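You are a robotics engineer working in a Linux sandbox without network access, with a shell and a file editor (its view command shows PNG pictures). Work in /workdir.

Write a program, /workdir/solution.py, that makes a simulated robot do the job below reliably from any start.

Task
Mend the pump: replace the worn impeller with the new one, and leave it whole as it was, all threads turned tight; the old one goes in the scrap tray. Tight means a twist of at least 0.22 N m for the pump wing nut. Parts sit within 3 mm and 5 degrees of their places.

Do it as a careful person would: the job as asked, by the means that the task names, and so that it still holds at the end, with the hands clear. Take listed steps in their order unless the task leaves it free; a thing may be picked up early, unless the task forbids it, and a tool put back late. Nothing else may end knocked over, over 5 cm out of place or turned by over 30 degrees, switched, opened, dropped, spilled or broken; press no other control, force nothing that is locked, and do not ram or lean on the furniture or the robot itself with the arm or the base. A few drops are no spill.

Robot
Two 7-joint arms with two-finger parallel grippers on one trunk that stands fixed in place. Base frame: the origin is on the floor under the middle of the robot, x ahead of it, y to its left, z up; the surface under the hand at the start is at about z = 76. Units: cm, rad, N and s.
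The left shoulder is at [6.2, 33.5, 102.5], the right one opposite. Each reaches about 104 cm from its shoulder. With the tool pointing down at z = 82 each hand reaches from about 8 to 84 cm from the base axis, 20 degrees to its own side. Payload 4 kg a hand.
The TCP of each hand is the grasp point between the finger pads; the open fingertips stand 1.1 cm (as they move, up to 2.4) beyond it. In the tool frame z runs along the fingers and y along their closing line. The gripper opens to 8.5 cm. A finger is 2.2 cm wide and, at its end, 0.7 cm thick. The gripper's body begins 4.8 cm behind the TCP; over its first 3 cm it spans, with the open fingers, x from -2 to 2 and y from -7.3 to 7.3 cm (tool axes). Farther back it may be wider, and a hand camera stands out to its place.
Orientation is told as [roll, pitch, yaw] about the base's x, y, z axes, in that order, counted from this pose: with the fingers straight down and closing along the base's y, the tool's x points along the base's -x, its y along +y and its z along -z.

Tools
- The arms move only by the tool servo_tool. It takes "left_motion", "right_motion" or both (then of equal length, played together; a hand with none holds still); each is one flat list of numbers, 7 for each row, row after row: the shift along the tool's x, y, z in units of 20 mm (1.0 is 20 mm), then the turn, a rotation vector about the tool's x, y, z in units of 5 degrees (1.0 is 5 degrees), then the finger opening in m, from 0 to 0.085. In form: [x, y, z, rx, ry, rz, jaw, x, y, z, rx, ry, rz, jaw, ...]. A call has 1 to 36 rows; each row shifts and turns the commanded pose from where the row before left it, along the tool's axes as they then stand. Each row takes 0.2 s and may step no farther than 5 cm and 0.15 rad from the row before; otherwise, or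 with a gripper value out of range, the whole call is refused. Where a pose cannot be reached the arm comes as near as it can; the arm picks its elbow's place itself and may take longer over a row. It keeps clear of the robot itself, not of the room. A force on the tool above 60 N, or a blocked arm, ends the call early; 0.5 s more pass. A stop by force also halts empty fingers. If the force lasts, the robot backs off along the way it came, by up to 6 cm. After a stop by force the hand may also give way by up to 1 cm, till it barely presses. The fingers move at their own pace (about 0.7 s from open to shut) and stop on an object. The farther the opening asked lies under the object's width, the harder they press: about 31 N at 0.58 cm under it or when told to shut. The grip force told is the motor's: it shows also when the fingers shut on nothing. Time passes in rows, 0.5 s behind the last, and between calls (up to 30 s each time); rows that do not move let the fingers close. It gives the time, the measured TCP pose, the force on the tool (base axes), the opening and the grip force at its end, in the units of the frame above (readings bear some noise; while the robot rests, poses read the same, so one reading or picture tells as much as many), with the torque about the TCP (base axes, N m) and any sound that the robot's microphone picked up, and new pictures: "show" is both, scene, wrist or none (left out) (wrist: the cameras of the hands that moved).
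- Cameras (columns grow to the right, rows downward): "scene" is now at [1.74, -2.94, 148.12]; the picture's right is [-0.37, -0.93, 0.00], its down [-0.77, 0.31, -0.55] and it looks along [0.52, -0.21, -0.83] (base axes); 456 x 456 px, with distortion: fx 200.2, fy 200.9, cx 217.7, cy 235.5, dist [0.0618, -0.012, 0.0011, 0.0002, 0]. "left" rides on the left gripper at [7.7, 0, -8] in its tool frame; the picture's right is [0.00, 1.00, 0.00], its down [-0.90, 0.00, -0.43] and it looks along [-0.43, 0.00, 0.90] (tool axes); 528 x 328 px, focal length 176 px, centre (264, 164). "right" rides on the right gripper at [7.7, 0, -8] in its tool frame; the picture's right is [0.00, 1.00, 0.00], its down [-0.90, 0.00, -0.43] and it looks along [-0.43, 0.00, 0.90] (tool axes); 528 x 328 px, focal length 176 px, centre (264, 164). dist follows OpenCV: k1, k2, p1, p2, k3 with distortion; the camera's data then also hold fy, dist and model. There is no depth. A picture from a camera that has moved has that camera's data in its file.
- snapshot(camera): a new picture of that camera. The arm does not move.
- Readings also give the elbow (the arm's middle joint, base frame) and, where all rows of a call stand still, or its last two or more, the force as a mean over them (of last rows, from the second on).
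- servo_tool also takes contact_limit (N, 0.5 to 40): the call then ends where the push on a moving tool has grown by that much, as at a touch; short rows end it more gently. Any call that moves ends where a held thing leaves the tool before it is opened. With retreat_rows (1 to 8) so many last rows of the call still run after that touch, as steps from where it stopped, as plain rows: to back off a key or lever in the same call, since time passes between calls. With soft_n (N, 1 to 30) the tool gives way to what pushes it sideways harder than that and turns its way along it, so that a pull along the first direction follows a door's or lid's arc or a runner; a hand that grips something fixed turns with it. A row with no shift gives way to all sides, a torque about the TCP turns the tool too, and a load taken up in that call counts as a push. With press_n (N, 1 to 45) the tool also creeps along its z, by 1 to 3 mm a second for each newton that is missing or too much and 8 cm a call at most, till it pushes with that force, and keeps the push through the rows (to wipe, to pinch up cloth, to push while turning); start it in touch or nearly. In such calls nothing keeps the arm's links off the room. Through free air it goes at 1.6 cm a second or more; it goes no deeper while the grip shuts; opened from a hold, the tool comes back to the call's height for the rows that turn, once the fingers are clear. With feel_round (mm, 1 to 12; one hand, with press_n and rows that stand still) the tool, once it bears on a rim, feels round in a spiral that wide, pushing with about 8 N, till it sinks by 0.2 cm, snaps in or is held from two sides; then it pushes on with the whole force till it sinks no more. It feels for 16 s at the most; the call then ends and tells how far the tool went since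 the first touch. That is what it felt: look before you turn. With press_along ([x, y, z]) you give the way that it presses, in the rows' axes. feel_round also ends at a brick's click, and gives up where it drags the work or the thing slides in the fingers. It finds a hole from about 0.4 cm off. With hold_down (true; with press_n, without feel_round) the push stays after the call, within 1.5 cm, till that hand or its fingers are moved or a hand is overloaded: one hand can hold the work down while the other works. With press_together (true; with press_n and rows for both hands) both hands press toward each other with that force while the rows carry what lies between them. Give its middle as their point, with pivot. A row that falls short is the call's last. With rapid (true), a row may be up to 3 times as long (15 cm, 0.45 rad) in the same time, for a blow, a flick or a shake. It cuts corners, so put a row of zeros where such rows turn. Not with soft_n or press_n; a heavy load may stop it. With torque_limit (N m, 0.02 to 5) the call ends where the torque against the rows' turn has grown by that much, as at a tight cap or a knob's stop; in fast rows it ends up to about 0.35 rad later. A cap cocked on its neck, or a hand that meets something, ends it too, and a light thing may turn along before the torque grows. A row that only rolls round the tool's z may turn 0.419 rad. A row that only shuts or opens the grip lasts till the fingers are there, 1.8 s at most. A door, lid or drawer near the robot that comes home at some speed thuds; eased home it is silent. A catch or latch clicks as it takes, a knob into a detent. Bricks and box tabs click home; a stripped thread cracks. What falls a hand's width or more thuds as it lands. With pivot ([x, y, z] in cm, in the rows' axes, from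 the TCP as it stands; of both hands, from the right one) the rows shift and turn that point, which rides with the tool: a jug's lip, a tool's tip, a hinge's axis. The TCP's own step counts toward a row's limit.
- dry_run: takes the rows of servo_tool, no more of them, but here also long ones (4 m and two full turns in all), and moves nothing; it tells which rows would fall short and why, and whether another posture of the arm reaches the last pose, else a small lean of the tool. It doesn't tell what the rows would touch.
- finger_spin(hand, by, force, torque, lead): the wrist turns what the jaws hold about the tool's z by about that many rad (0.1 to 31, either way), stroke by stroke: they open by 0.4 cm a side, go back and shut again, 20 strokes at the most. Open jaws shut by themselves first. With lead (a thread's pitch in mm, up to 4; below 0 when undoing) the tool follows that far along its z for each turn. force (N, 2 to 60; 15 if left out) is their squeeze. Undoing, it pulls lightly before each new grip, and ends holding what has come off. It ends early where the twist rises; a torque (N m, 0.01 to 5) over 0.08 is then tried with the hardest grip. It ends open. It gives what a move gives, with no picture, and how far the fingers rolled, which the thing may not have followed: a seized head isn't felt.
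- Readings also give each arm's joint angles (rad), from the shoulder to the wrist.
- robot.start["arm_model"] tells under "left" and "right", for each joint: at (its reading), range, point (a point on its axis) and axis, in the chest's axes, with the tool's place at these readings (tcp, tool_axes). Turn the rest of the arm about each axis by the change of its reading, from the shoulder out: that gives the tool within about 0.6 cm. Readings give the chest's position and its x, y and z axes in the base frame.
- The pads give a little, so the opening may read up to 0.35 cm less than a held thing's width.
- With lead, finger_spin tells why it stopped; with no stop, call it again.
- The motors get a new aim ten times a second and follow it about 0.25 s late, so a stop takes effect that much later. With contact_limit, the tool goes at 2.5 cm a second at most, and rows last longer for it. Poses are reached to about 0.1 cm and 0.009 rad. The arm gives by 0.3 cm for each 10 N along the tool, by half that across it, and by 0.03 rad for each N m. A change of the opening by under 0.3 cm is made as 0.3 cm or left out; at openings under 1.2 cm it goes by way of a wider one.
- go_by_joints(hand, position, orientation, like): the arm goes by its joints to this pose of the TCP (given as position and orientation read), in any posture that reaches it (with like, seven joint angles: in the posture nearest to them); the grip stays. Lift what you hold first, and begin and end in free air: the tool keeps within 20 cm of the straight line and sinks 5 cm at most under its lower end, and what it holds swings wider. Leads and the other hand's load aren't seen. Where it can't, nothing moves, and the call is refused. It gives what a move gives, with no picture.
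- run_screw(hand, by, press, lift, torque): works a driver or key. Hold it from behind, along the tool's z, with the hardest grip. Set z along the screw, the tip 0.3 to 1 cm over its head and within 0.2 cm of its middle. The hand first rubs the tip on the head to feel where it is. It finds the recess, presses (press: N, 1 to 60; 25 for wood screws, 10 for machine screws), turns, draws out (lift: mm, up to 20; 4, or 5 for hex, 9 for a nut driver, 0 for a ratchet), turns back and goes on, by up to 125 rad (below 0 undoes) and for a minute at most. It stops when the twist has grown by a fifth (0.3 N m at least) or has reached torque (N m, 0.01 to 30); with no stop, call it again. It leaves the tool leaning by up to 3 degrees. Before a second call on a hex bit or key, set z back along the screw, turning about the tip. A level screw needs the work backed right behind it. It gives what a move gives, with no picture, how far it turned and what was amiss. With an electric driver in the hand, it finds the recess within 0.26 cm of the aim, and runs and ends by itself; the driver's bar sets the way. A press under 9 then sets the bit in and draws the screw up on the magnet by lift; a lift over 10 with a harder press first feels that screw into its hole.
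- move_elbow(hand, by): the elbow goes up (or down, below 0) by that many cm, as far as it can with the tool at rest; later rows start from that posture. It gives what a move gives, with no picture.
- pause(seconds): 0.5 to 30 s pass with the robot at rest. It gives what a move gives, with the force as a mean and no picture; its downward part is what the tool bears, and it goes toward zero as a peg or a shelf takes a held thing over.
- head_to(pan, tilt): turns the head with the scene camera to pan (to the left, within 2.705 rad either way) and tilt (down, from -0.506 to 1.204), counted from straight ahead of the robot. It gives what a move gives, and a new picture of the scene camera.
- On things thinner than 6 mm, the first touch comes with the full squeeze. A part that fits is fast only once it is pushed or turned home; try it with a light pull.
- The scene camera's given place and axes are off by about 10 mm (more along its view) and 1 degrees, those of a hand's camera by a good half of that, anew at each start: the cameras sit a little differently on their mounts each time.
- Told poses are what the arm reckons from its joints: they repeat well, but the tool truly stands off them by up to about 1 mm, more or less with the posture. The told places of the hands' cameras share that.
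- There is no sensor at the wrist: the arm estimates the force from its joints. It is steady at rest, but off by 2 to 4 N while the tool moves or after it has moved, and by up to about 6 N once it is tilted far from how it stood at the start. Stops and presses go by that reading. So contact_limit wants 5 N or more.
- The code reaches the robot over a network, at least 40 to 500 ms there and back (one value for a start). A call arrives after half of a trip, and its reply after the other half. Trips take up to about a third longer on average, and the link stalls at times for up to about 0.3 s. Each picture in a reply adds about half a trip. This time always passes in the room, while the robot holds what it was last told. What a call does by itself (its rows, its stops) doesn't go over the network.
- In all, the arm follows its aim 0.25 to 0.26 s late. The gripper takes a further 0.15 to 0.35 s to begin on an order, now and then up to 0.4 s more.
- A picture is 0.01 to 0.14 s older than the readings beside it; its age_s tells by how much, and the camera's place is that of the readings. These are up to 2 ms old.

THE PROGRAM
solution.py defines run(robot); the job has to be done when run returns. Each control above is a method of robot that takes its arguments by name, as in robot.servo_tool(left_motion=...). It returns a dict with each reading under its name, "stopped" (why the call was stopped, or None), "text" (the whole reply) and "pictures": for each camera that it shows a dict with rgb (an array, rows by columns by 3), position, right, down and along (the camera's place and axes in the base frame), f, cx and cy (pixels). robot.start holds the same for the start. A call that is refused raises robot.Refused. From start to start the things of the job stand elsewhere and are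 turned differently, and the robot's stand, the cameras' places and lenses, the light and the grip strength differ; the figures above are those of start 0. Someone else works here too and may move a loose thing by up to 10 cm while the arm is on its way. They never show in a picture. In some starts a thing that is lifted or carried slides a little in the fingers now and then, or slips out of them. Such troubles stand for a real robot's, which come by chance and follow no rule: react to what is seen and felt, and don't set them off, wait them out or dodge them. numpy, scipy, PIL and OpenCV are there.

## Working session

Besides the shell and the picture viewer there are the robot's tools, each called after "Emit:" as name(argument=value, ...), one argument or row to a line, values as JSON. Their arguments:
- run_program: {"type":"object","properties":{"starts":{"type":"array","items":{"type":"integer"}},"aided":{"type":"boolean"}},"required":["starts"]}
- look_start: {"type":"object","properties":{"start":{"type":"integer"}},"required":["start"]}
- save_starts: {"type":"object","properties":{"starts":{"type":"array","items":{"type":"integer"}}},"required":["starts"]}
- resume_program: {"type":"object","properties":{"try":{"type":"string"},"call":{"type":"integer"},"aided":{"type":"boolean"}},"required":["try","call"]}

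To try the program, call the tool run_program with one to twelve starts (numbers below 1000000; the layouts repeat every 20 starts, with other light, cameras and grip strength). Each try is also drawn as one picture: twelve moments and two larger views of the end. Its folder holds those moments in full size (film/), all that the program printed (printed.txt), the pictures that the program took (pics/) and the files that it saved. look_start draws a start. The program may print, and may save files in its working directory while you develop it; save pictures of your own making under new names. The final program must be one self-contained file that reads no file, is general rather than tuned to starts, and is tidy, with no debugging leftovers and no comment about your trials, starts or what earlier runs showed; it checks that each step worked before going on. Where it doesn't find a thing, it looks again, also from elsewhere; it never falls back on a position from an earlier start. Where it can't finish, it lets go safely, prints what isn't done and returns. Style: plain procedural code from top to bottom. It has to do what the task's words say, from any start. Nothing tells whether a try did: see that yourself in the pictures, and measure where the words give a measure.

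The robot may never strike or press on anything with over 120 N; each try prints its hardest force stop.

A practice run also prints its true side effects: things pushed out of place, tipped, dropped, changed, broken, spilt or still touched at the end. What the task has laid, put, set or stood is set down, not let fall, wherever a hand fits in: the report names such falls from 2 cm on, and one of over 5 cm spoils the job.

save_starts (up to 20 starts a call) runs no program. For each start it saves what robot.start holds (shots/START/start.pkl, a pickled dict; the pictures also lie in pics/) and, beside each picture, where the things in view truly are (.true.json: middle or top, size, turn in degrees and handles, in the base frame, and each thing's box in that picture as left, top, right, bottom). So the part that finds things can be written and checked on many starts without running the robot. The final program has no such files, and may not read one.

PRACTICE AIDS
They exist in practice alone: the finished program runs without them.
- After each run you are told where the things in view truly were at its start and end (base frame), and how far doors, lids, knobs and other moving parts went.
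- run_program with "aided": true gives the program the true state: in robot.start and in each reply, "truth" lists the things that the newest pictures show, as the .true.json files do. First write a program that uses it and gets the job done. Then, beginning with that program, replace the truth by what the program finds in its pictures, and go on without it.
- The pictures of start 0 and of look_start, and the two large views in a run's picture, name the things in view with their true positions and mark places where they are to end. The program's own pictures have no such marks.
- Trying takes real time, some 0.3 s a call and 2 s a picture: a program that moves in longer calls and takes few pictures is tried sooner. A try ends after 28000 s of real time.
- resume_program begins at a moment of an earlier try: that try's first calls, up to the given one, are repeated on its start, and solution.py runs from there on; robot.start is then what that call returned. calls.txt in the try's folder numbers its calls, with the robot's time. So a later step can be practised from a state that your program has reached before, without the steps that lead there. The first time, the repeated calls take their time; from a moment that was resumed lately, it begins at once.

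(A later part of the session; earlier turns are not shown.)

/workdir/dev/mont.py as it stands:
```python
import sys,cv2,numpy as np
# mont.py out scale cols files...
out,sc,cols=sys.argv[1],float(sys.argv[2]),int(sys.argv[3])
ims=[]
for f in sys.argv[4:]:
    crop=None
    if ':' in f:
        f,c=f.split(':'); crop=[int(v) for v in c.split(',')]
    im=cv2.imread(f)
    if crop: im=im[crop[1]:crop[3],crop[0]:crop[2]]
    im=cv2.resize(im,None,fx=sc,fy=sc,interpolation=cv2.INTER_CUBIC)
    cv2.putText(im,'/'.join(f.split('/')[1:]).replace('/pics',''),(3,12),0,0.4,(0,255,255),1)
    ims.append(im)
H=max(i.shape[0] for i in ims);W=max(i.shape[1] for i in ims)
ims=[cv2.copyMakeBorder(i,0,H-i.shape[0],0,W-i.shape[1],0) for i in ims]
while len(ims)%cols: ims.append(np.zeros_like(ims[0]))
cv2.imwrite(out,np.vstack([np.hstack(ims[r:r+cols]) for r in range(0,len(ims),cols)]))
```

```bash
cd /workdir; R=$(ls -d runs/* | tail -1); echo $R; cat $R/printed.txt | cut -c1-190; ls $R/pics/*.png | xargs -n1 basename | tr '\n' ' '
```

```text
runs/005_start0
move->[ 53.  -10.7  96. ] t=157.0 [52.96, -10.68, 96.04] [-0.002, 0.0, 0.005] F [1.2, 0.8, -1.0] T [-0.14, -0.01, -0.1] w 3.47 g 25.0  
   T {'name': 'pump wing nut', 'centre': [53.0, -10.7, 93.7], 'size': [3.5, 1.3, 1.8], 'yaw': 91.0, 'tilt': 0, 'foot_top_z': [92.8, 94.7]}
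   T {'name': 'pump wing nut', 'centre': [53.0, -24.3, 90.9], 'size': [3.5, 1.3, 1.8], 'yaw': -90.0, 'tilt': 0, 'foot_top_z': [90.0, 91.8]}
x-.02 t=158.2 [52.98, -10.71, 96.0] [-0.002, 0.0, 0.005] F [1.0, 0.9, -1.0] T [-0.15, -0.05, -0.09] w 3.47 g 24.9  
x-.02 t=159.2 [52.98, -10.71, 96.01] [-0.002, 0.0, 0.003] F [1.1, 0.9, -1.0] T [-0.12, -0.02, -0.12] w 3.47 g 24.5  
x-.02 t=160.2 [52.98, -10.71, 96.01] [-0.002, 0.0, 0.003] F [1.0, 0.8, -1.0] T [-0.12, -0.01, -0.11] w 3.47 g 24.2  
x-.02 t=161.3 [52.98, -10.71, 96.01] [-0.002, 0.0, 0.003] F [1.1, 0.9, -1.1] T [-0.13, -0.01, -0.1] w 3.47 g 25.1  
x-.02 t=162.3 [52.86, -10.68, 95.97] [-0.002, -0.002, 0.005] F [1.2, 0.7, -1.1] T [-0.12, 0.08, -0.05] w 3.47 g 24.7  
x-.02 t=163.3 [52.87, -10.68, 95.98] [-0.002, -0.002, 0.003] F [1.3, 0.7, -1.1] T [-0.11, 0.07, -0.01] w 3.47 g 24.9  
x-.02 t=164.3 [52.87, -10.68, 95.98] [-0.002, 0.0, 0.003] F [1.3, 0.7, -1.2] T [-0.14, 0.07, -0.03] w 3.47 g 24.5  
x-.02 t=165.4 [52.87, -10.68, 95.98] [-0.002, 0.0, 0.003] F [1.3, 0.7, -1.2] T [-0.14, 0.07, -0.03] w 3.47 g 24.1  
move->[53  0 96] t=166.8 [52.96, -5.37, 96.0] [-0.002, -0.002, 0.003] F [0.4, 0.2, -0.8] T [-0.13, 0.01, 0.01] w 3.47 g 24.5  
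    | right hand out of reach, approached as far as the arm can: row 3 (row 3: joint 1 at its end (1 is at the shoulder); short by 2.7 cm and 0.0 rad)
move->[53  0 80] t=167.8 [53.02, -5.11, 95.16] [-0.002, -0.002, -0.004] F [0.8, 1.2, -0.9] T [-0.2, 0.11, -0.1] w 3.47 g 24.5  
    | right hand out of reach, approached as far as the arm can: row 1 (row 1: joint 1 at its end (1 is at the shoulder); short by 2.0 cm and 0.0 rad)
move->[53  0 78] t=180.6 [53.42, -3.74, 88.01] [0.026, -0.011, -0.031] F [-0.4, 1.3, -0.9] T [-0.27, 0.02, -0.1] w 3.47 g 24.5  
    | right hand out of reach, approached as far as the arm can: row 6 (row 6: joint 1 at its end (1 is at the shoulder); short by 0.4 cm and 0.0 rad)
   T {'name': 'pump wing nut', 'centre': [53.5, -3.7, 85.7], 'size': [3.5, 1.3, 1.8], 'yaw': 89.0, 'tilt': 1, 'foot_top_z': [84.8, 86.7]}
   T {'name': 'pump wing nut', 'centre': [53.0, -24.3, 90.9], 'size': [3.5, 1.3, 1.8], 'yaw': -90.0, 'tilt': 0, 'foot_top_z': [90.0, 91.8]}
still t=181.9 [53.43, -3.74, 88.06] [0.028, -0.012, -0.031] F [-0.4, 1.3, -0.8] T [-0.27, 0.01, -0.05] w 3.47 g 24.9  
still t=183.2 [53.43, -3.74, 88.05] [0.028, -0.012, -0.031] F [-0.4, 1.2, -0.8] T [-0.27, -0.02, -0.08] w 3.47 g 24.6  
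grip 4.6 t=184.6 [53.48, -3.74, 88.03] [0.033, -0.014, -0.024] F [0.0, 1.3, -0.9] T [-0.17, 0.0, -0.1] w 4.65 g 0.0  
    | heard: thud
   T {'name': 'pump wing nut', 'centre': [53.6, -7.8, 76.9], 'size': [3.5, 1.3, 1.8], 'yaw': -94.0, 'tilt': 180, 'foot_top_z': [76.0, 77.8]}
   T {'name': 'pump wing nut', 'centre': [53.0, -24.3, 90.9], 'size': [3.5, 1.3, 1.8], 'yaw': -90.0, 'tilt': 0, 'foot_top_z': [90.0, 91.8]}
move->[53  0 82] t=185.7 [53.53, -3.63, 87.68] [0.029, -0.016, -0.031] F [0.5, -0.3, -0.2] T [0.04, 0.06, -0.08] w 4.65 g 0.1  
    | right hand out of reach, approached as far as the arm can: row 1 (row 1: joint 1 at its end (1 is at the shoulder); short by 2.0 cm and 0.0 rad)
   T {'name': 'pump wing nut', 'centre': [53.6, -7.8, 76.9], 'size': [3.5, 1.3, 1.8], 'yaw': -94.0, 'tilt': 180, 'foot_top_z': [76.0, 77.8]}
   T {'name': 'pump wing nut', 'centre': [53.0, -24.3, 90.9], 'size': [3.5, 1.3, 1.8], 'yaw': -90.0, 'tilt': 0, 'foot_top_z': [90.0, 91.8]}
move->[53  0 97] t=186.9 [53.57, -3.51, 88.0] [0.031, -0.016, -0.033] F [1.0, -1.0, -0.3] T [0.24, 0.05, -0.12] w 4.65 g 0.1  
    | right hand out of reach, approached as far as the arm can: row 1 (row 1: joint 1 at its end (1 is at the shoulder); short by 2.2 cm and 0.0 rad)
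move->[ 53.  -24.3  97. ] t=189.2 [52.94, -24.32, 96.89] [0.035, -0.016, -0.031] F [1.6, 1.0, 1.0] T [-0.06, 0.17, -0.17] w 4.37 g 0.0  
move->[ 53.  -24.3  92.7] t=194.5 [52.95, -24.3, 92.67] [0.004, 0.0, -3.141] F [1.4, 1.7, -0.2] T [-0.27, 0.17, -0.14] w 4.37 g 0.1  
undo t=198.9 [52.94, -24.31, 92.75] [0.002, -0.002, 0.007] F [-0.3, 1.5, -1.1] T [-0.25, -0.06, -0.11] w 2.55 g 0.1  
back t=203.4 [52.97, -24.33, 92.79] [0.005, -0.002, -3.142] F [1.1, 1.7, 0.5] T [-0.3, 0.08, -0.15] w 4.44 g 0.1  
undo t=208.1 [52.91, -24.36, 92.8] [0.0, -0.002, 0.003] F [1.8, -1.1, -0.7] T [0.14, 0.14, -0.11] w 2.55 g 0.0  
back t=212.3 [52.96, -24.32, 92.8] [0.003, 0.0, 3.14] F [2.1, 0.8, -0.2] T [-0.14, 0.41, -0.08] w 4.44 g 0.1  
undo t=216.8 [52.92, -24.35, 92.89] [-0.005, -0.003, 0.007] F [0.3, 0.4, -0.5] T [-0.13, 0.0, -0.19] w 2.55 g 0.0  
back t=221.2 [52.89, -24.34, 92.87] [0.004, 0.005, 3.14] F [1.4, 1.2, 0.4] T [-0.21, 0.1, -0.08] w 4.44 g 0.1  
undo t=225.5 [52.94, -24.34, 92.99] [0.0, -0.004, 0.003] F [0.2, 1.4, -0.7] T [-0.32, -0.04, -0.17] w 2.55 g 0.0  
back t=229.8 [52.97, -24.34, 92.99] [0.004, 0.003, 3.14] F [1.9, 1.2, 0.4] T [-0.2, 0.29, -0.09] w 4.44 g 0.1  
undo t=234.0 [52.97, -24.34, 93.1] [0.0, -0.002, 0.002] F [0.9, 0.6, -0.5] T [-0.17, 0.22, -0.27] w 2.55 g 0.0  
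back t=238.2 [52.89, -24.33, 93.05] [-0.002, 0.0, 3.14] F [0.4, 1.2, 0.2] T [-0.21, 0.04, -0.28] w 4.44 g 0.0  
undo t=242.4 [52.98, -24.3, 93.12] [0.0, -0.002, 0.007] F [1.5, 1.3, 0.5] T [-0.21, 0.21, -0.29] w 2.55 g 0.0  
back t=246.7 [52.9, -24.32, 93.16] [0.007, 0.0, 3.14] F [-0.3, 1.3, -1.1] T [-0.25, -0.07, -0.09] w 4.44 g 0.0  
undo t=251.1 [52.93, -24.29, 93.24] [-0.004, 0.002, 0.002] F [1.7, 1.4, 0.7] T [-0.23, 0.14, -0.3] w 2.55 g 0.0  
back t=255.3 [52.94, -24.29, 93.21] [0.007, 0.004, 3.138] F [1.2, 1.0, 1.1] T [-0.18, 0.22, -0.19] w 4.44 g 0.1  
undo t=259.6 [52.96, -24.33, 93.31] [0.0, -0.004, 0.003] F [1.0, 0.9, -0.8] T [-0.17, 0.07, -0.09] w 2.55 g 0.1  
back t=263.8 [52.89, -24.36, 93.28] [0.004, 0.0, 3.14] F [1.2, 0.9, -0.2] T [-0.16, 0.08, -0.1] w 4.44 g 0.0  
undo t=268.1 [52.96, -24.35, 93.4] [-0.002, -0.001, 0.002] F [0.6, 0.6, 1.3] T [-0.06, -0.02, -0.22] w 2.55 g 0.1  
back t=272.6 [52.92, -24.34, 93.35] [0.005, 0.005, -3.142] F [1.6, 0.3, 0.8] T [-0.15, 0.28, -0.2] w 4.44 g 0.1  
undo t=276.8 [52.93, -24.34, 93.49] [-0.004, 0.0, 0.007] F [0.9, 0.6, -0.3] T [-0.14, 0.2, -0.11] w 2.55 g 0.0  
back t=281.1 [52.96, -24.33, 93.52] [0.004, 0.002, -3.14] F [1.5, 1.3, -0.7] T [-0.12, 0.26, -0.1] w 4.44 g 0.2  
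undo t=285.5 [52.94, -24.34, 93.5] [0.0, 0.0, 0.002] F [2.0, 0.6, 1.4] T [-0.02, 0.18, -0.23] w 2.55 g 0.0  
back t=289.7 [52.95, -24.36, 93.49] [0.0, 0.0, -3.138] F [2.6, 0.7, -0.6] T [-0.24, 0.3, -0.09] w 4.44 g 0.0  
undo t=294.0 [52.95, -24.32, 93.62] [-0.005, -0.002, 0.002] F [1.1, 2.7, 0.5] T [-0.41, 0.04, -0.12] w 2.55 g 0.0  
back t=298.2 [52.9, -24.36, 93.58] [0.002, 0.0, -3.14] F [1.5, 0.2, 0.1] T [-0.19, 0.15, -0.23] w 4.44 g 0.1  
undo t=302.5 [52.96, -24.42, 93.7] [-0.002, -0.002, 0.0] F [0.9, 0.9, 0.6] T [-0.01, 0.05, -0.19] w 2.55 g 0.1  
move->[ 52.96 -24.42  94.1 ] t=303.9 [52.96, -24.31, 94.1] [-0.004, -0.002, 0.002] F [1.8, 0.8, 0.3] T [-0.22, 0.25, -0.15] w 2.55 g 0.0  
   T {'name': 'pump wing nut', 'centre': [53.6, -7.8, 76.9], 'size': [3.5, 1.3, 1.8], 'yaw': -94.0, 'tilt': 180, 'foot_top_z': [76.0, 77.8]}
   T {'name': 'pump wing nut', 'centre': [50.4, -42.0, 78.9], 'size': [3.5, 1.3, 1.8], 'yaw': -35.0, 'tilt': 76, 'foot_top_z': [76.9, 80.9]}
move->[ 52.96 -24.42  97.7 ] t=305.7 [52.91, -24.44, 97.71] [-0.004, -0.002, 0.002] F [1.6, 1.3, 0.2] T [-0.21, 0.22, -0.26] w 2.55 g 0.1  
   T {'name': 'pump wing nut', 'centre': [53.6, -7.8, 76.9], 'size': [3.5, 1.3, 1.8], 'yaw': -94.0, 'tilt': 180, 'foot_top_z': [76.0, 77.8]}
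   T {'name': 'pump wing nut', 'centre': [50.4, -42.0, 78.9], 'size': [3.5, 1.3, 1.8], 'yaw': -35.0, 'tilt': 76, 'foot_top_z': [76.9, 80.9]}
move->[58  0 97] t=308.1 [56.68, -6.97, 97.18] [0.004, 0.0, 0.0] F [0.3, 0.8, 0.6] T [-0.13, -0.03, -0.17] w 2.55 g 0.1  
    | right hand out of reach, approached as far as the arm can: row 7 (row 7: joint 1 at its end (1 is at the shoulder); short by 1.6 cm and 0.0 rad)
move->[58  0 80] t=309.2 [56.86, -6.83, 96.47] [0.003, 0.0, -0.009] F [0.3, 0.5, 1.3] T [-0.13, -0.08, -0.07] w 2.55 g 0.0  
    | right hand out of reach, approached as far as the arm can: row 1 (row 1: joint 1 at its end (1 is at the shoulder); short by 1.9 cm and 0.0 rad)
move->[58  0 78] t=320.3 [57.52, -4.98, 89.53] [0.035, -0.012, -0.028] F [2.0, 1.3, -0.2] T [-0.14, 0.27, -0.13] w 2.55 g 0.0  
    | right hand out of reach, approached as far as the arm can: row 5 (row 5: joint 1 at its end (1 is at the shoulder); short by 0.4 cm and 0.017 rad)
grip 4.6 t=321.7 [57.52, -4.98, 89.54] [0.035, -0.012, -0.037] F [1.5, 1.4, 0.3] T [-0.2, 0.18, -0.12] w 4.65 g 0.1  
   T {'name': 'pump wing nut', 'centre': [53.6, -7.8, 76.9], 'size': [3.5, 1.3, 1.8], 'yaw': -94.0, 'tilt': 180, 'foot_top_z': [76.0, 77.8]}
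   T {'name': 'pump wing nut', 'centre': [50.4, -42.0, 78.9], 'size': [3.5, 1.3, 1.8], 'yaw': -35.0, 'tilt': 76, 'foot_top_z': [76.9, 80.9]}
move->[58  0 98] t=322.9 [57.59, -5.04, 89.65] [0.033, -0.012, -0.037] F [1.2, 1.5, 0.2] T [-0.18, 0.17, -0.18] w 4.65 g 0.0  
    | right hand out of reach, approached as far as the arm can: row 1 (row 1: joint 1 at its end (1 is at the shoulder); short by 2.3 cm and 0.0 rad)
move->[ 53.  -17.5  98. ] t=325.0 [52.9, -17.51, 98.01] [0.037, -0.019, -0.035] F [0.8, 0.9, 0.3] T [-0.05, 0.12, -0.15] w 6.55 g 0.1  
move->[ 53.  -17.5  92.6] t=326.3 [53.06, -17.5, 92.51] [0.035, -0.016, -0.037] F [0.1, 1.9, 0.4] T [-0.28, -0.13, -0.07] w 6.55 g 0.0  
grip 4.0 t=328.3 [53.06, -17.5, 92.58] [0.035, -0.018, -0.037] F [0.4, 1.9, 0.4] T [-0.21, -0.04, -0.06] w 4.05 g 0.0  
move->[ 53.  -17.5  93.2] t=330.0 [53.0, -17.52, 93.26] [0.035, -0.018, -0.037] F [0.9, 2.5, 0.7] T [-0.45, 0.13, -0.19] w 4.05 g 0.1  
   T {'name': 'strainer cover', 'centre': [47.4, -39.8, 84.6], 'size': [15.8, 12.4, 2.6], 'yaw': -35.0, 'tilt': 76, 'foot_top_z': [74.6, 94.5]}
move->[ 53.  -17.5  97. ] t=331.8 [53.04, -17.53, 96.97] [0.035, -0.018, -0.037] F [0.3, 0.8, 0.1] T [-0.07, 0.18, -0.19] w 4.05 g 0.2  
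   T {'name': 'strainer cover', 'centre': [47.4, -39.8, 84.6], 'size': [15.8, 12.4, 2.6], 'yaw': -35.0, 'tilt': 76, 'foot_top_z': [74.6, 94.5]}
move->[43  5 97] t=334.1 [46.4, -2.59, 97.04] [0.035, -0.018, -0.037] F [1.2, 1.4, 1.4] T [-0.06, 0.11, -0.08] w 4.05 g 0.0  
    | right hand out of reach, approached as far as the arm can: row 7 (row 7: joint 1 at its end (1 is at the shoulder); short by 2.9 cm and 0.0 rad)
move->[43.   5.  80.5] t=335.1 [46.27, -2.34, 96.23] [0.04, -0.017, -0.042] F [1.1, 1.4, 1.3] T [-0.18, -0.06, -0.08] w 4.05 g 0.1  
    | right hand out of reach, approached as far as the arm can: row 1 (row 1: joint 1 at its end (1 is at the shoulder); short by 1.8 cm and 0.0 rad)
move->[43  5 78] t=340.5 [46.34, -1.84, 94.47] [0.058, -0.023, -0.056] F [1.1, 0.2, 0.6] T [0.0, 0.25, -0.18] w 4.05 g 0.0  
    | right hand out of reach, approached as far as the arm can: row 6 (row 6: joint 1 at its end (1 is at the shoulder); short by 0.4 cm and 0.0 rad)
grip 6.5 t=341.9 [46.35, -1.85, 94.48] [0.058, -0.023, -0.056] F [1.1, 0.2, 0.7] T [0.0, 0.23, -0.18] w 6.55 g 0.0  
   T {'name': 'strainer cover', 'centre': [47.4, -39.8, 84.6], 'size': [15.8, 12.4, 2.6], 'yaw': -35.0, 'tilt': 76, 'foot_top_z': [74.6, 94.5]}
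move->[43  5 86] t=343.1 [46.35, -1.68, 94.25] [0.065, -0.026, -0.064] F [1.2, 0.8, -0.2] T [-0.13, 0.13, -0.07] w 6.55 g 0.0  
    | right hand out of reach, approached as far as the arm can: row 1 (row 1: joint 1 at its end (1 is at the shoulder); short by 2.6 cm and 0.0 rad)
move->[43  5 98] t=344.3 [46.4, -1.59, 94.23] [0.065, -0.026, -0.064] F [1.4, 0.6, 0.0] T [-0.14, 0.17, -0.12] w 6.55 g 0.0  
    | right hand out of reach, approached as far as the arm can: row 1 (row 1: joint 1 at its end (1 is at the shoulder); short by 2.7 cm and 0.0 rad)
move->[ 60.  -17.5  94. ] t=346.5 [59.96, -17.56, 94.1] [0.068, -0.023, -0.064] F [1.3, 0.9, -0.3] T [-0.15, 0.32, -0.07] w 4.05 g 0.1  
   T {'name': 'new impeller', 'centre': [39.8, -21.4, 77.4], 'size': [7.2, 7.2, 2.8], 'yaw': -78.0, 'tilt': 0, 'foot_top_z': [76.0, 78.8]}
move->[ 53.  -17.5  94. ] t=348.2 [52.92, -17.53, 93.95] [0.065, -0.028, -0.065] F [1.5, 2.5, -0.9] T [-0.32, 0.22, -0.09] w 4.05 g 0.1  
   T {'name': 'new impeller', 'centre': [39.8, -21.4, 77.4], 'size': [7.2, 7.2, 2.8], 'yaw': -78.0, 'tilt': 0, 'foot_top_z': [76.0, 78.8]}
080_right.png 081_right.png 092_right.png 096_right.png 099_right.png 100_right.png 139_right.png 140_right.png 147_right.png 149_right.png 150_right.png 151_right.png 152_right.png 153_right.png 160_right.png 161_right.png 163_right.png 164_right.png 
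```

```bash
cd /workdir; cat > dev/kin.py <<'E'
import numpy as np,pickle
from scipy.spatial.transform import Rotation as Rot
from scipy.optimize import least_squares
DOWN=np.diag([-1.,1,-1])
def rot(rpy): return Rot.from_euler('xyz', rpy).as_matrix() @ DOWN
def fk(s,h,q):
    m=s['arm_model'][h]; R=np.eye(3); t=np.zeros(3); pts=[]
    for p,a,q0,qq in zip(m['point'],m['axis'],m['at'],q):
        p=np.array(p);a=np.array(a)/np.linalg.norm(a)
        pts.append(R@p+t+s['chest position'])
        Rj=Rot.from_rotvec(a*(qq-q0)).as_matrix()
        t=t+R@(p-Rj@p); R=R@Rj
    return R@np.array(m['tcp'])+t+s['chest position'], R@np.array(m['tool_axes']).T, np.array(pts)
def ik(s,h,p,R,q0,w=0.05):
    rg=np.array(s['arm_model'][h]['range'])
    def f(q):
        pp,RR,_=fk(s,h,q)
        return np.r_[pp-p,30*Rot.from_matrix(RR@R.T).as_rotvec(),w*(q-q0)]
    r=least_squares(f,np.clip(q0,rg[:,0]+1e-3,rg[:,1]-1e-3),bounds=(rg[:,0],rg[:,1]))
    return r.x,np.linalg.norm(r.fun[:6])
if __name__=='__main__':
    for i in range(20):
        s=pickle.load(open(f'shots/{i}/start.pkl','rb'))
        print(i,s['right_joint angles'],s['right_elbow'],s['left_joint angles'],[ (p['f'],p['cx'],p['cy'],p.get('dist')) for c,p in s['pictures'].items() if c=='right'])
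    s=pickle.load(open(f'shots/0/start.pkl','rb'))
    q0=np.array([-0.2,0.5,-0.6,1.2,0.3,1.5,0])
    for p in [(53,-17.5,93),(53,-10.7,93),(45,0,79),(45,10,79),(55,5,79),(40,-21,80),(72,-30,82),(73,-28,100),(40,-45,80),(36,-30,100)]:
        q,e=ik(s,'right',np.array(p),rot([0,0,0]),q0); print(p,q.round(2),round(e,2),fk(s,'right',q)[2][3].round(0))
E
python3 dev/kin.py; P=runs/005_start0/pics; python3 dev/mont.py dev/a.png 1.2 3 $P/080_right.png $P/081_right.png $P/096_right.png $P/139_right.png $P/149_right.png $P/163_right.png
```

```text
0 [1.852, -0.494, 1.009, 1.447, 0.443, 1.939, 2.409] [12.2, -51.51, 139.81] [0.476, 0.67, -0.213, 0.817, 0.131, 1.663, 2.51] [(176.0, 264.0, 164.0, None)]
1 [1.424, -0.337, 0.948, 1.517, 0.279, 1.815, 2.707] [4.81, -46.4, 142.4] [0.932, 0.412, 0.117, 1.157, -0.047, 1.571, 2.32] [(176.0, 264.0, 164.0, None)]
2 [0.01, 0.077, 0.614, 1.401, -0.044, 1.677, -2.545] [9.6, -33.61, 144.41] [0.56, 0.714, -0.106, 0.726, 0.07, 1.703, 2.51] [(176.0, 264.0, 164.0, None)]
3 [-0.353, -0.033, -0.024, 1.426, 0.0, 1.747, -2.815] [4.51, -33.0, 144.52] [0.785, 0.625, 0.091, 0.642, -0.056, 1.876, 2.414] [(176.0, 264.0, 164.0, None)]
4 [-0.035, 0.017, 0.176, 1.417, -0.002, 1.707, -2.929] [6.79, -33.6, 144.49] [0.525, 0.686, -0.133, 0.78, 0.084, 1.679, 2.522] [(176.0, 264.0, 164.0, None)]
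5 [1.852, -0.452, 1.073, 1.463, 0.417, 1.881, 2.452] [11.82, -49.99, 140.59] [0.524, 0.682, -0.134, 0.784, 0.084, 1.677, 2.522] [(176.0, 264.0, 164.0, None)]
6 [0.367, 0.278, 1.018, 1.325, -0.234, 1.667, -2.532] [17.5, -29.48, 142.82] [0.691, 0.656, -0.258, 0.728, 0.161, 1.77, 2.278] [(176.0, 264.0, 164.0, None)]
7 [0.127, 0.016, 0.349, 1.374, -0.005, 1.751, -2.922] [6.91, -33.48, 144.51] [0.817, 0.248, 0.141, 1.185, -0.035, 1.712, 2.456] [(176.0, 264.0, 164.0, None)]
8 [1.819, -0.504, 0.972, 1.454, 0.445, 1.953, 2.407] [11.59, -52.1, 139.6] [0.7, 0.56, -0.026, 0.761, 0.014, 1.819, 2.424] [(176.0, 264.0, 164.0, None)]
9 [0.042, 0.131, 0.585, 1.464, -0.073, 1.567, -2.604] [11.79, -33.4, 144.22] [0.599, 0.796, -0.182, 0.572, 0.133, 1.778, 2.442] [(176.0, 264.0, 164.0, None)]
10 [0.476, 0.265, 1.121, 1.351, -0.239, 1.669, -2.536] [16.69, -28.5, 142.9] [0.731, 0.525, 0.101, 0.808, -0.052, 1.808, 2.487] [(176.0, 264.0, 164.0, None)]
11 [0.6, 0.353, 1.323, 1.473, -0.34, 1.578, -2.435] [19.0, -25.3, 141.78] [0.586, 0.771, -0.162, 0.618, 0.115, 1.756, 2.459] [(176.0, 264.0, 164.0, None)]
12 [1.965, -0.585, 1.26, 1.449, 0.576, 1.841, 2.552] [15.59, -53.61, 137.89] [0.595, 0.744, -0.073, 0.667, 0.051, 1.731, 2.501] [(176.0, 264.0, 164.0, None)]
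13 [0.864, 0.209, 1.401, 1.621, -0.208, 1.487, -2.59] [12.9, -26.61, 143.5] [0.628, 0.794, -0.082, 0.569, 0.059, 1.78, 2.47] [(176.0, 264.0, 164.0, None)]
14 [-0.644, -0.051, -0.237, 1.419, -0.012, 1.772, -2.738] [3.89, -32.09, 144.51] [0.77, 0.623, -0.035, 0.883, 0.019, 1.632, 2.344] [(176.0, 264.0, 164.0, None)]
15 [-0.188, 0.003, 0.049, 1.438, 0.0, 1.7, -2.902] [6.1, -33.6, 144.59] [0.642, 0.548, -0.126, 0.763, 0.068, 1.833, 2.41] [(176.0, 264.0, 164.0, None)]
16 [0.405, 0.202, 1.044, 1.375, -0.176, 1.66, -2.527] [14.6, -30.22, 143.62] [0.538, 0.752, -0.23, 0.569, 0.162, 1.833, 2.477] [(176.0, 264.0, 164.0, None)]
17 [-0.176, 0.353, 0.602, 1.272, -0.197, 1.574, -2.393] [20.52, -36.2, 141.89] [0.576, 0.764, -0.175, 0.635, 0.122, 1.751, 2.463] [(176.0, 264.0, 164.0, None)]
18 [0.689, 0.225, 1.262, 1.412, -0.216, 1.658, -2.597] [14.3, -27.4, 143.39] [0.443, 0.672, -0.283, 0.824, 0.175, 1.663, 2.491] [(176.0, 264.0, 164.0, None)]
19 [0.731, 0.222, 1.332, 1.531, -0.216, 1.557, -2.545] [14.01, -27.2, 143.4] [0.665, 0.85, -0.073, 0.459, 0.058, 1.836, 2.443] [(176.0, 264.0, 164.0, None)]
(53, -17.5, 93) [-0.3   0.88 -1.23  1.49  0.83  1.37  2.16] 0.0 [ 36. -43. 130.]
(53, -10.7, 93) [-0.12  0.89 -1.17  1.39  0.81  1.38  2.09] 0.0 [ 38. -38. 129.]
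(45, 0, 79) [ 0.16  1.05 -1.02  1.58  0.98  1.09  1.7 ] 0.0 [ 42. -28. 124.]
(45, 10, 79) [ 0.41  1.11 -0.95  1.29  0.91  1.18  1.73] 0.0 [ 41. -19. 122.]
(55, 5, 79) [ 0.3   1.16 -0.91  1.1   0.87  1.24  2.  ] 0.0 [ 43. -22. 120.]
(40, -21, 80) [-0.41  0.94 -1.2   2.1   1.12  0.99  1.72] 0.0 [ 36. -47. 128.]
(72, -30, 82) [-0.22  1.19 -0.87  0.84  0.81  1.37  2.74] 0.0 [ 44. -42. 119.]
(73, -28, 100) [ 0.01  1.1  -0.62  0.23  0.57  1.85  2.99] 0.0 [ 43. -33. 122.]
(40, -45, 80) [-1.11  0.98 -1.25  2.1   1.16  1.04  2.36] 0.0 [ 21. -64. 126.]
(36, -30, 100) [-0.81  1.04 -2.07  1.95  0.88  1.77  1.79] 0.0 [ 30. -60. 124.]
```

View /workdir/dev/a.png

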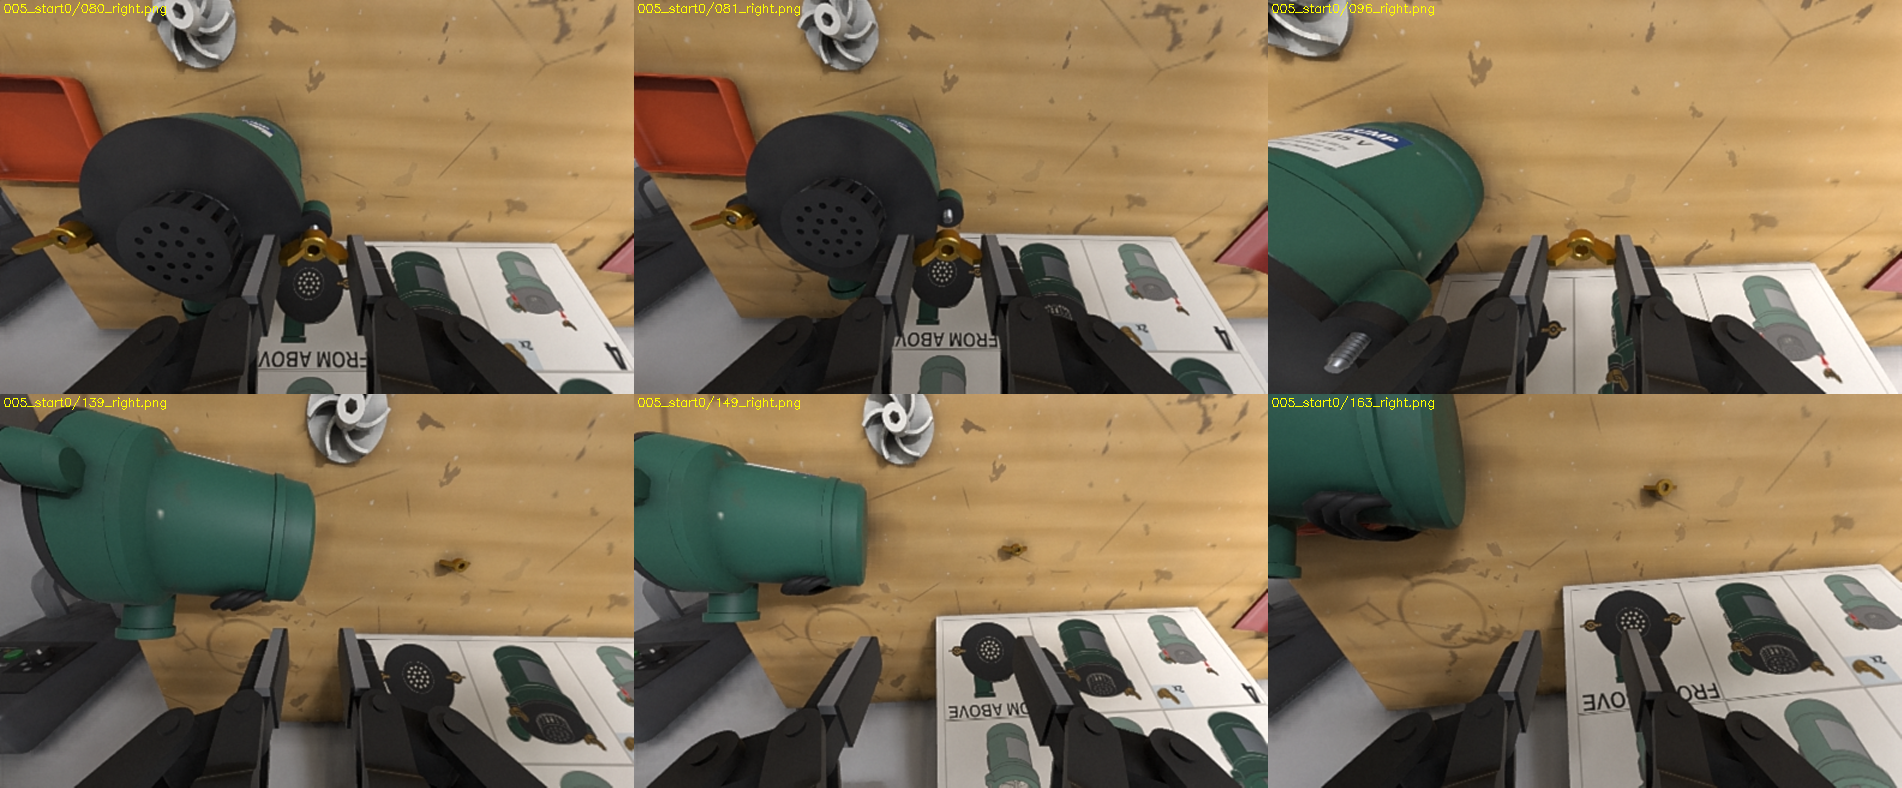

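```bash
cd /workdir; cat > dev/lib1.py <<'E'
import numpy as np, cv2, pickle
from scipy.spatial.transform import Rotation as Rot
DOWN = np.diag([-1.0, 1.0, -1.0])
S = {'shots': []}
class Stuck(Exception): pass
def rot(rpy): return Rot.from_euler('xyz', rpy).as_matrix() @ DOWN
def rpy_of(R): return Rot.from_matrix(R @ DOWN).as_euler('xyz')
def Y(a, lean=0): return Rot.from_euler('z', a).as_matrix() @ rot([0, lean, 0])
def keep(r, tag=''):
    S['r'] = r
    for c, p in r.get('pictures', {}).items():
        S['shots'].append(dict(tag=tag, cam=c, pic=p, r={k: v for k, v in r.items() if k not in ('pictures', 'text')}))
    return r
def save():
    pickle.dump(S['shots'], open('shots.pkl', 'wb'))
def pose(h='right'):
    r = S['r']
    return np.array(r[h + '_position'], float), rot(r[h + '_orientation'])
def sync(h): S['cmd' + h] = pose(h)
def rep(h, r, tag=''):
    print(tag, 't=%.1f' % r['t'], r[h + '_position'], r[h + '_orientation'], 'F', r[h + '_force'], 'Tz', r[h + '_wrist_torque'][2], 'w', r[h + '_width'], 'g', r[h + '_gripper_force'], ('STOP ' + r['stopped']) if r['stopped'] else '')
    extra = [l for l in r['text'].split('\n') if not l.startswith(('t:', 'left_', 'right_', 'chest', 'head', 'left joints', 'right joints'))]
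    if extra: print('    |', ' | '.join(extra)[:600])
def rows_to(p0, R0, p1, R1, jaw, step, turn):
    rv = Rot.from_matrix(R0.T @ R1).as_rotvec()
    n = int(max(1, np.ceil(np.linalg.norm(p1 - p0) / step), np.ceil(np.linalg.norm(rv) / turn)))
    out = []; R = R0
    for i in range(n):
        out.append(list(R.T @ (p1 - p0) / n / 2.0) + list(rv / n / np.radians(5)) + [jaw / 100])
        R = R @ Rot.from_rotvec(rv / n).as_matrix()
    return out
def servo(h, rows, tag='', quiet=False, **kw):
    p, R = S['cmd' + h]
    while rows:
        part, rows = rows[:36], rows[36:]
        k = dict(kw)
        if rows: k.pop('show', None)
        r = keep(S['robot'].servo_tool(**{h + '_motion': [float(v) for row in part for v in row]}, **k), tag)
        for row in part:
            p = p + R @ np.array(row[:3]) * 2; R = R @ Rot.from_rotvec(np.array(row[3:6]) * np.radians(5)).as_matrix()
        S['jaw' + h] = part[-1][6] * 100
        if r['stopped']: break
    S['cmd' + h] = p, R
    if r['stopped'] or 'press_n' in kw or 'soft_n' in kw: sync(h)
    if not quiet: rep(h, r, '%s->%s' % (tag, np.round(p, 2)))
    if 'out of reach' in r['text']: raise Stuck(r['text'])
    return r
def still(jaw, n=1): return [[0] * 6 + [jaw / 100]] * n
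def roll(ang, dz, jaw, n=None):
    n = n or int(np.ceil(abs(ang) / 0.4))
    return [[0, 0, dz / n / 2, 0, 0, ang / n / np.radians(5), jaw / 100]] * n
def move(p, R=None, jaw=None, step=4.0, turn=0.14, h='right', rest=0, **kw):
    p0, R0 = S['cmd' + h]
    if R is None: R = R0
    if jaw is None: jaw = S['jaw' + h]
    p = np.array([a if a is not None else b for a, b in zip(p, p0)], float)
    return servo(h, rows_to(p0, R0, p, R, jaw, step, turn) + still(jaw, rest), **kw)
def grip(jaw, h='right', **kw): return servo(h, still(jaw), **kw)
def joints(h, p, R, like):
    r = keep(S['robot'].go_by_joints(hand=h, position=[float(v) for v in p], orientation=[float(v) for v in rpy_of(R)], like=like))
    S['cmd' + h] = np.array(p, float), R
    rep(h, r, 'joints'); print('   q', r[h + '_joint angles'], r[h + '_elbow'])
def init(robot):
    S['robot'] = robot; keep(robot.start, 'start')
    for h in ('left', 'right'):
        sync(h)
        S['jaw' + h] = min(8.5, robot.start[h + '_width'] - (1 if robot.start[h + '_gripper_force'] > 5 else 0))
def things(r, name): return [t for t in r.get('truth', []) if name in t['name']]
def truth(r, *names):
    for n in names:
        for t in things(r, n): print('   T', t['name'], t.get('centre', t.get('top')), t.get('yaw'), t.get('tilt'), t.get('foot_top_z'), t.get('size') if 'imp' in n else '')
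def run(robot):
    init(robot)
    try: job(robot)
    except Stuck as e: print('STUCK', e)
    finally: save()
E
cat > dev/e5.py <<'E'
def job(robot):
    c = np.array(things(robot.start, 'cover')[0]['centre'])
    move([42, 22, 108], Y(0), h='left')
    joints('right', [46, -26, 112], Y(-np.pi / 2), [-0.1, 0.4, -0.4, 1.2, 0.15, 1.55, 1.2])
    r = move([48, -26, 112], Y(-0.3), jaw=8.5, show='wrist', tag='over'); print(r['right_joint angles'])
    for yaw, dx, dy, z in [(-0.3, 0, 0, 101), (-np.pi / 2, 0, 0, 97), (-np.pi, 0, 0, 97), (-1.5 * np.pi, 0, 0, 97)]:
        r = move(c * [1, 1, 0] + [dx, dy, z], Y(yaw), show='wrist', tag='cal'); print(r['right_joint angles'], r['right_elbow'])
E
cat dev/lib1.py dev/e5.py > solution.py
```

```text
(no output)
```

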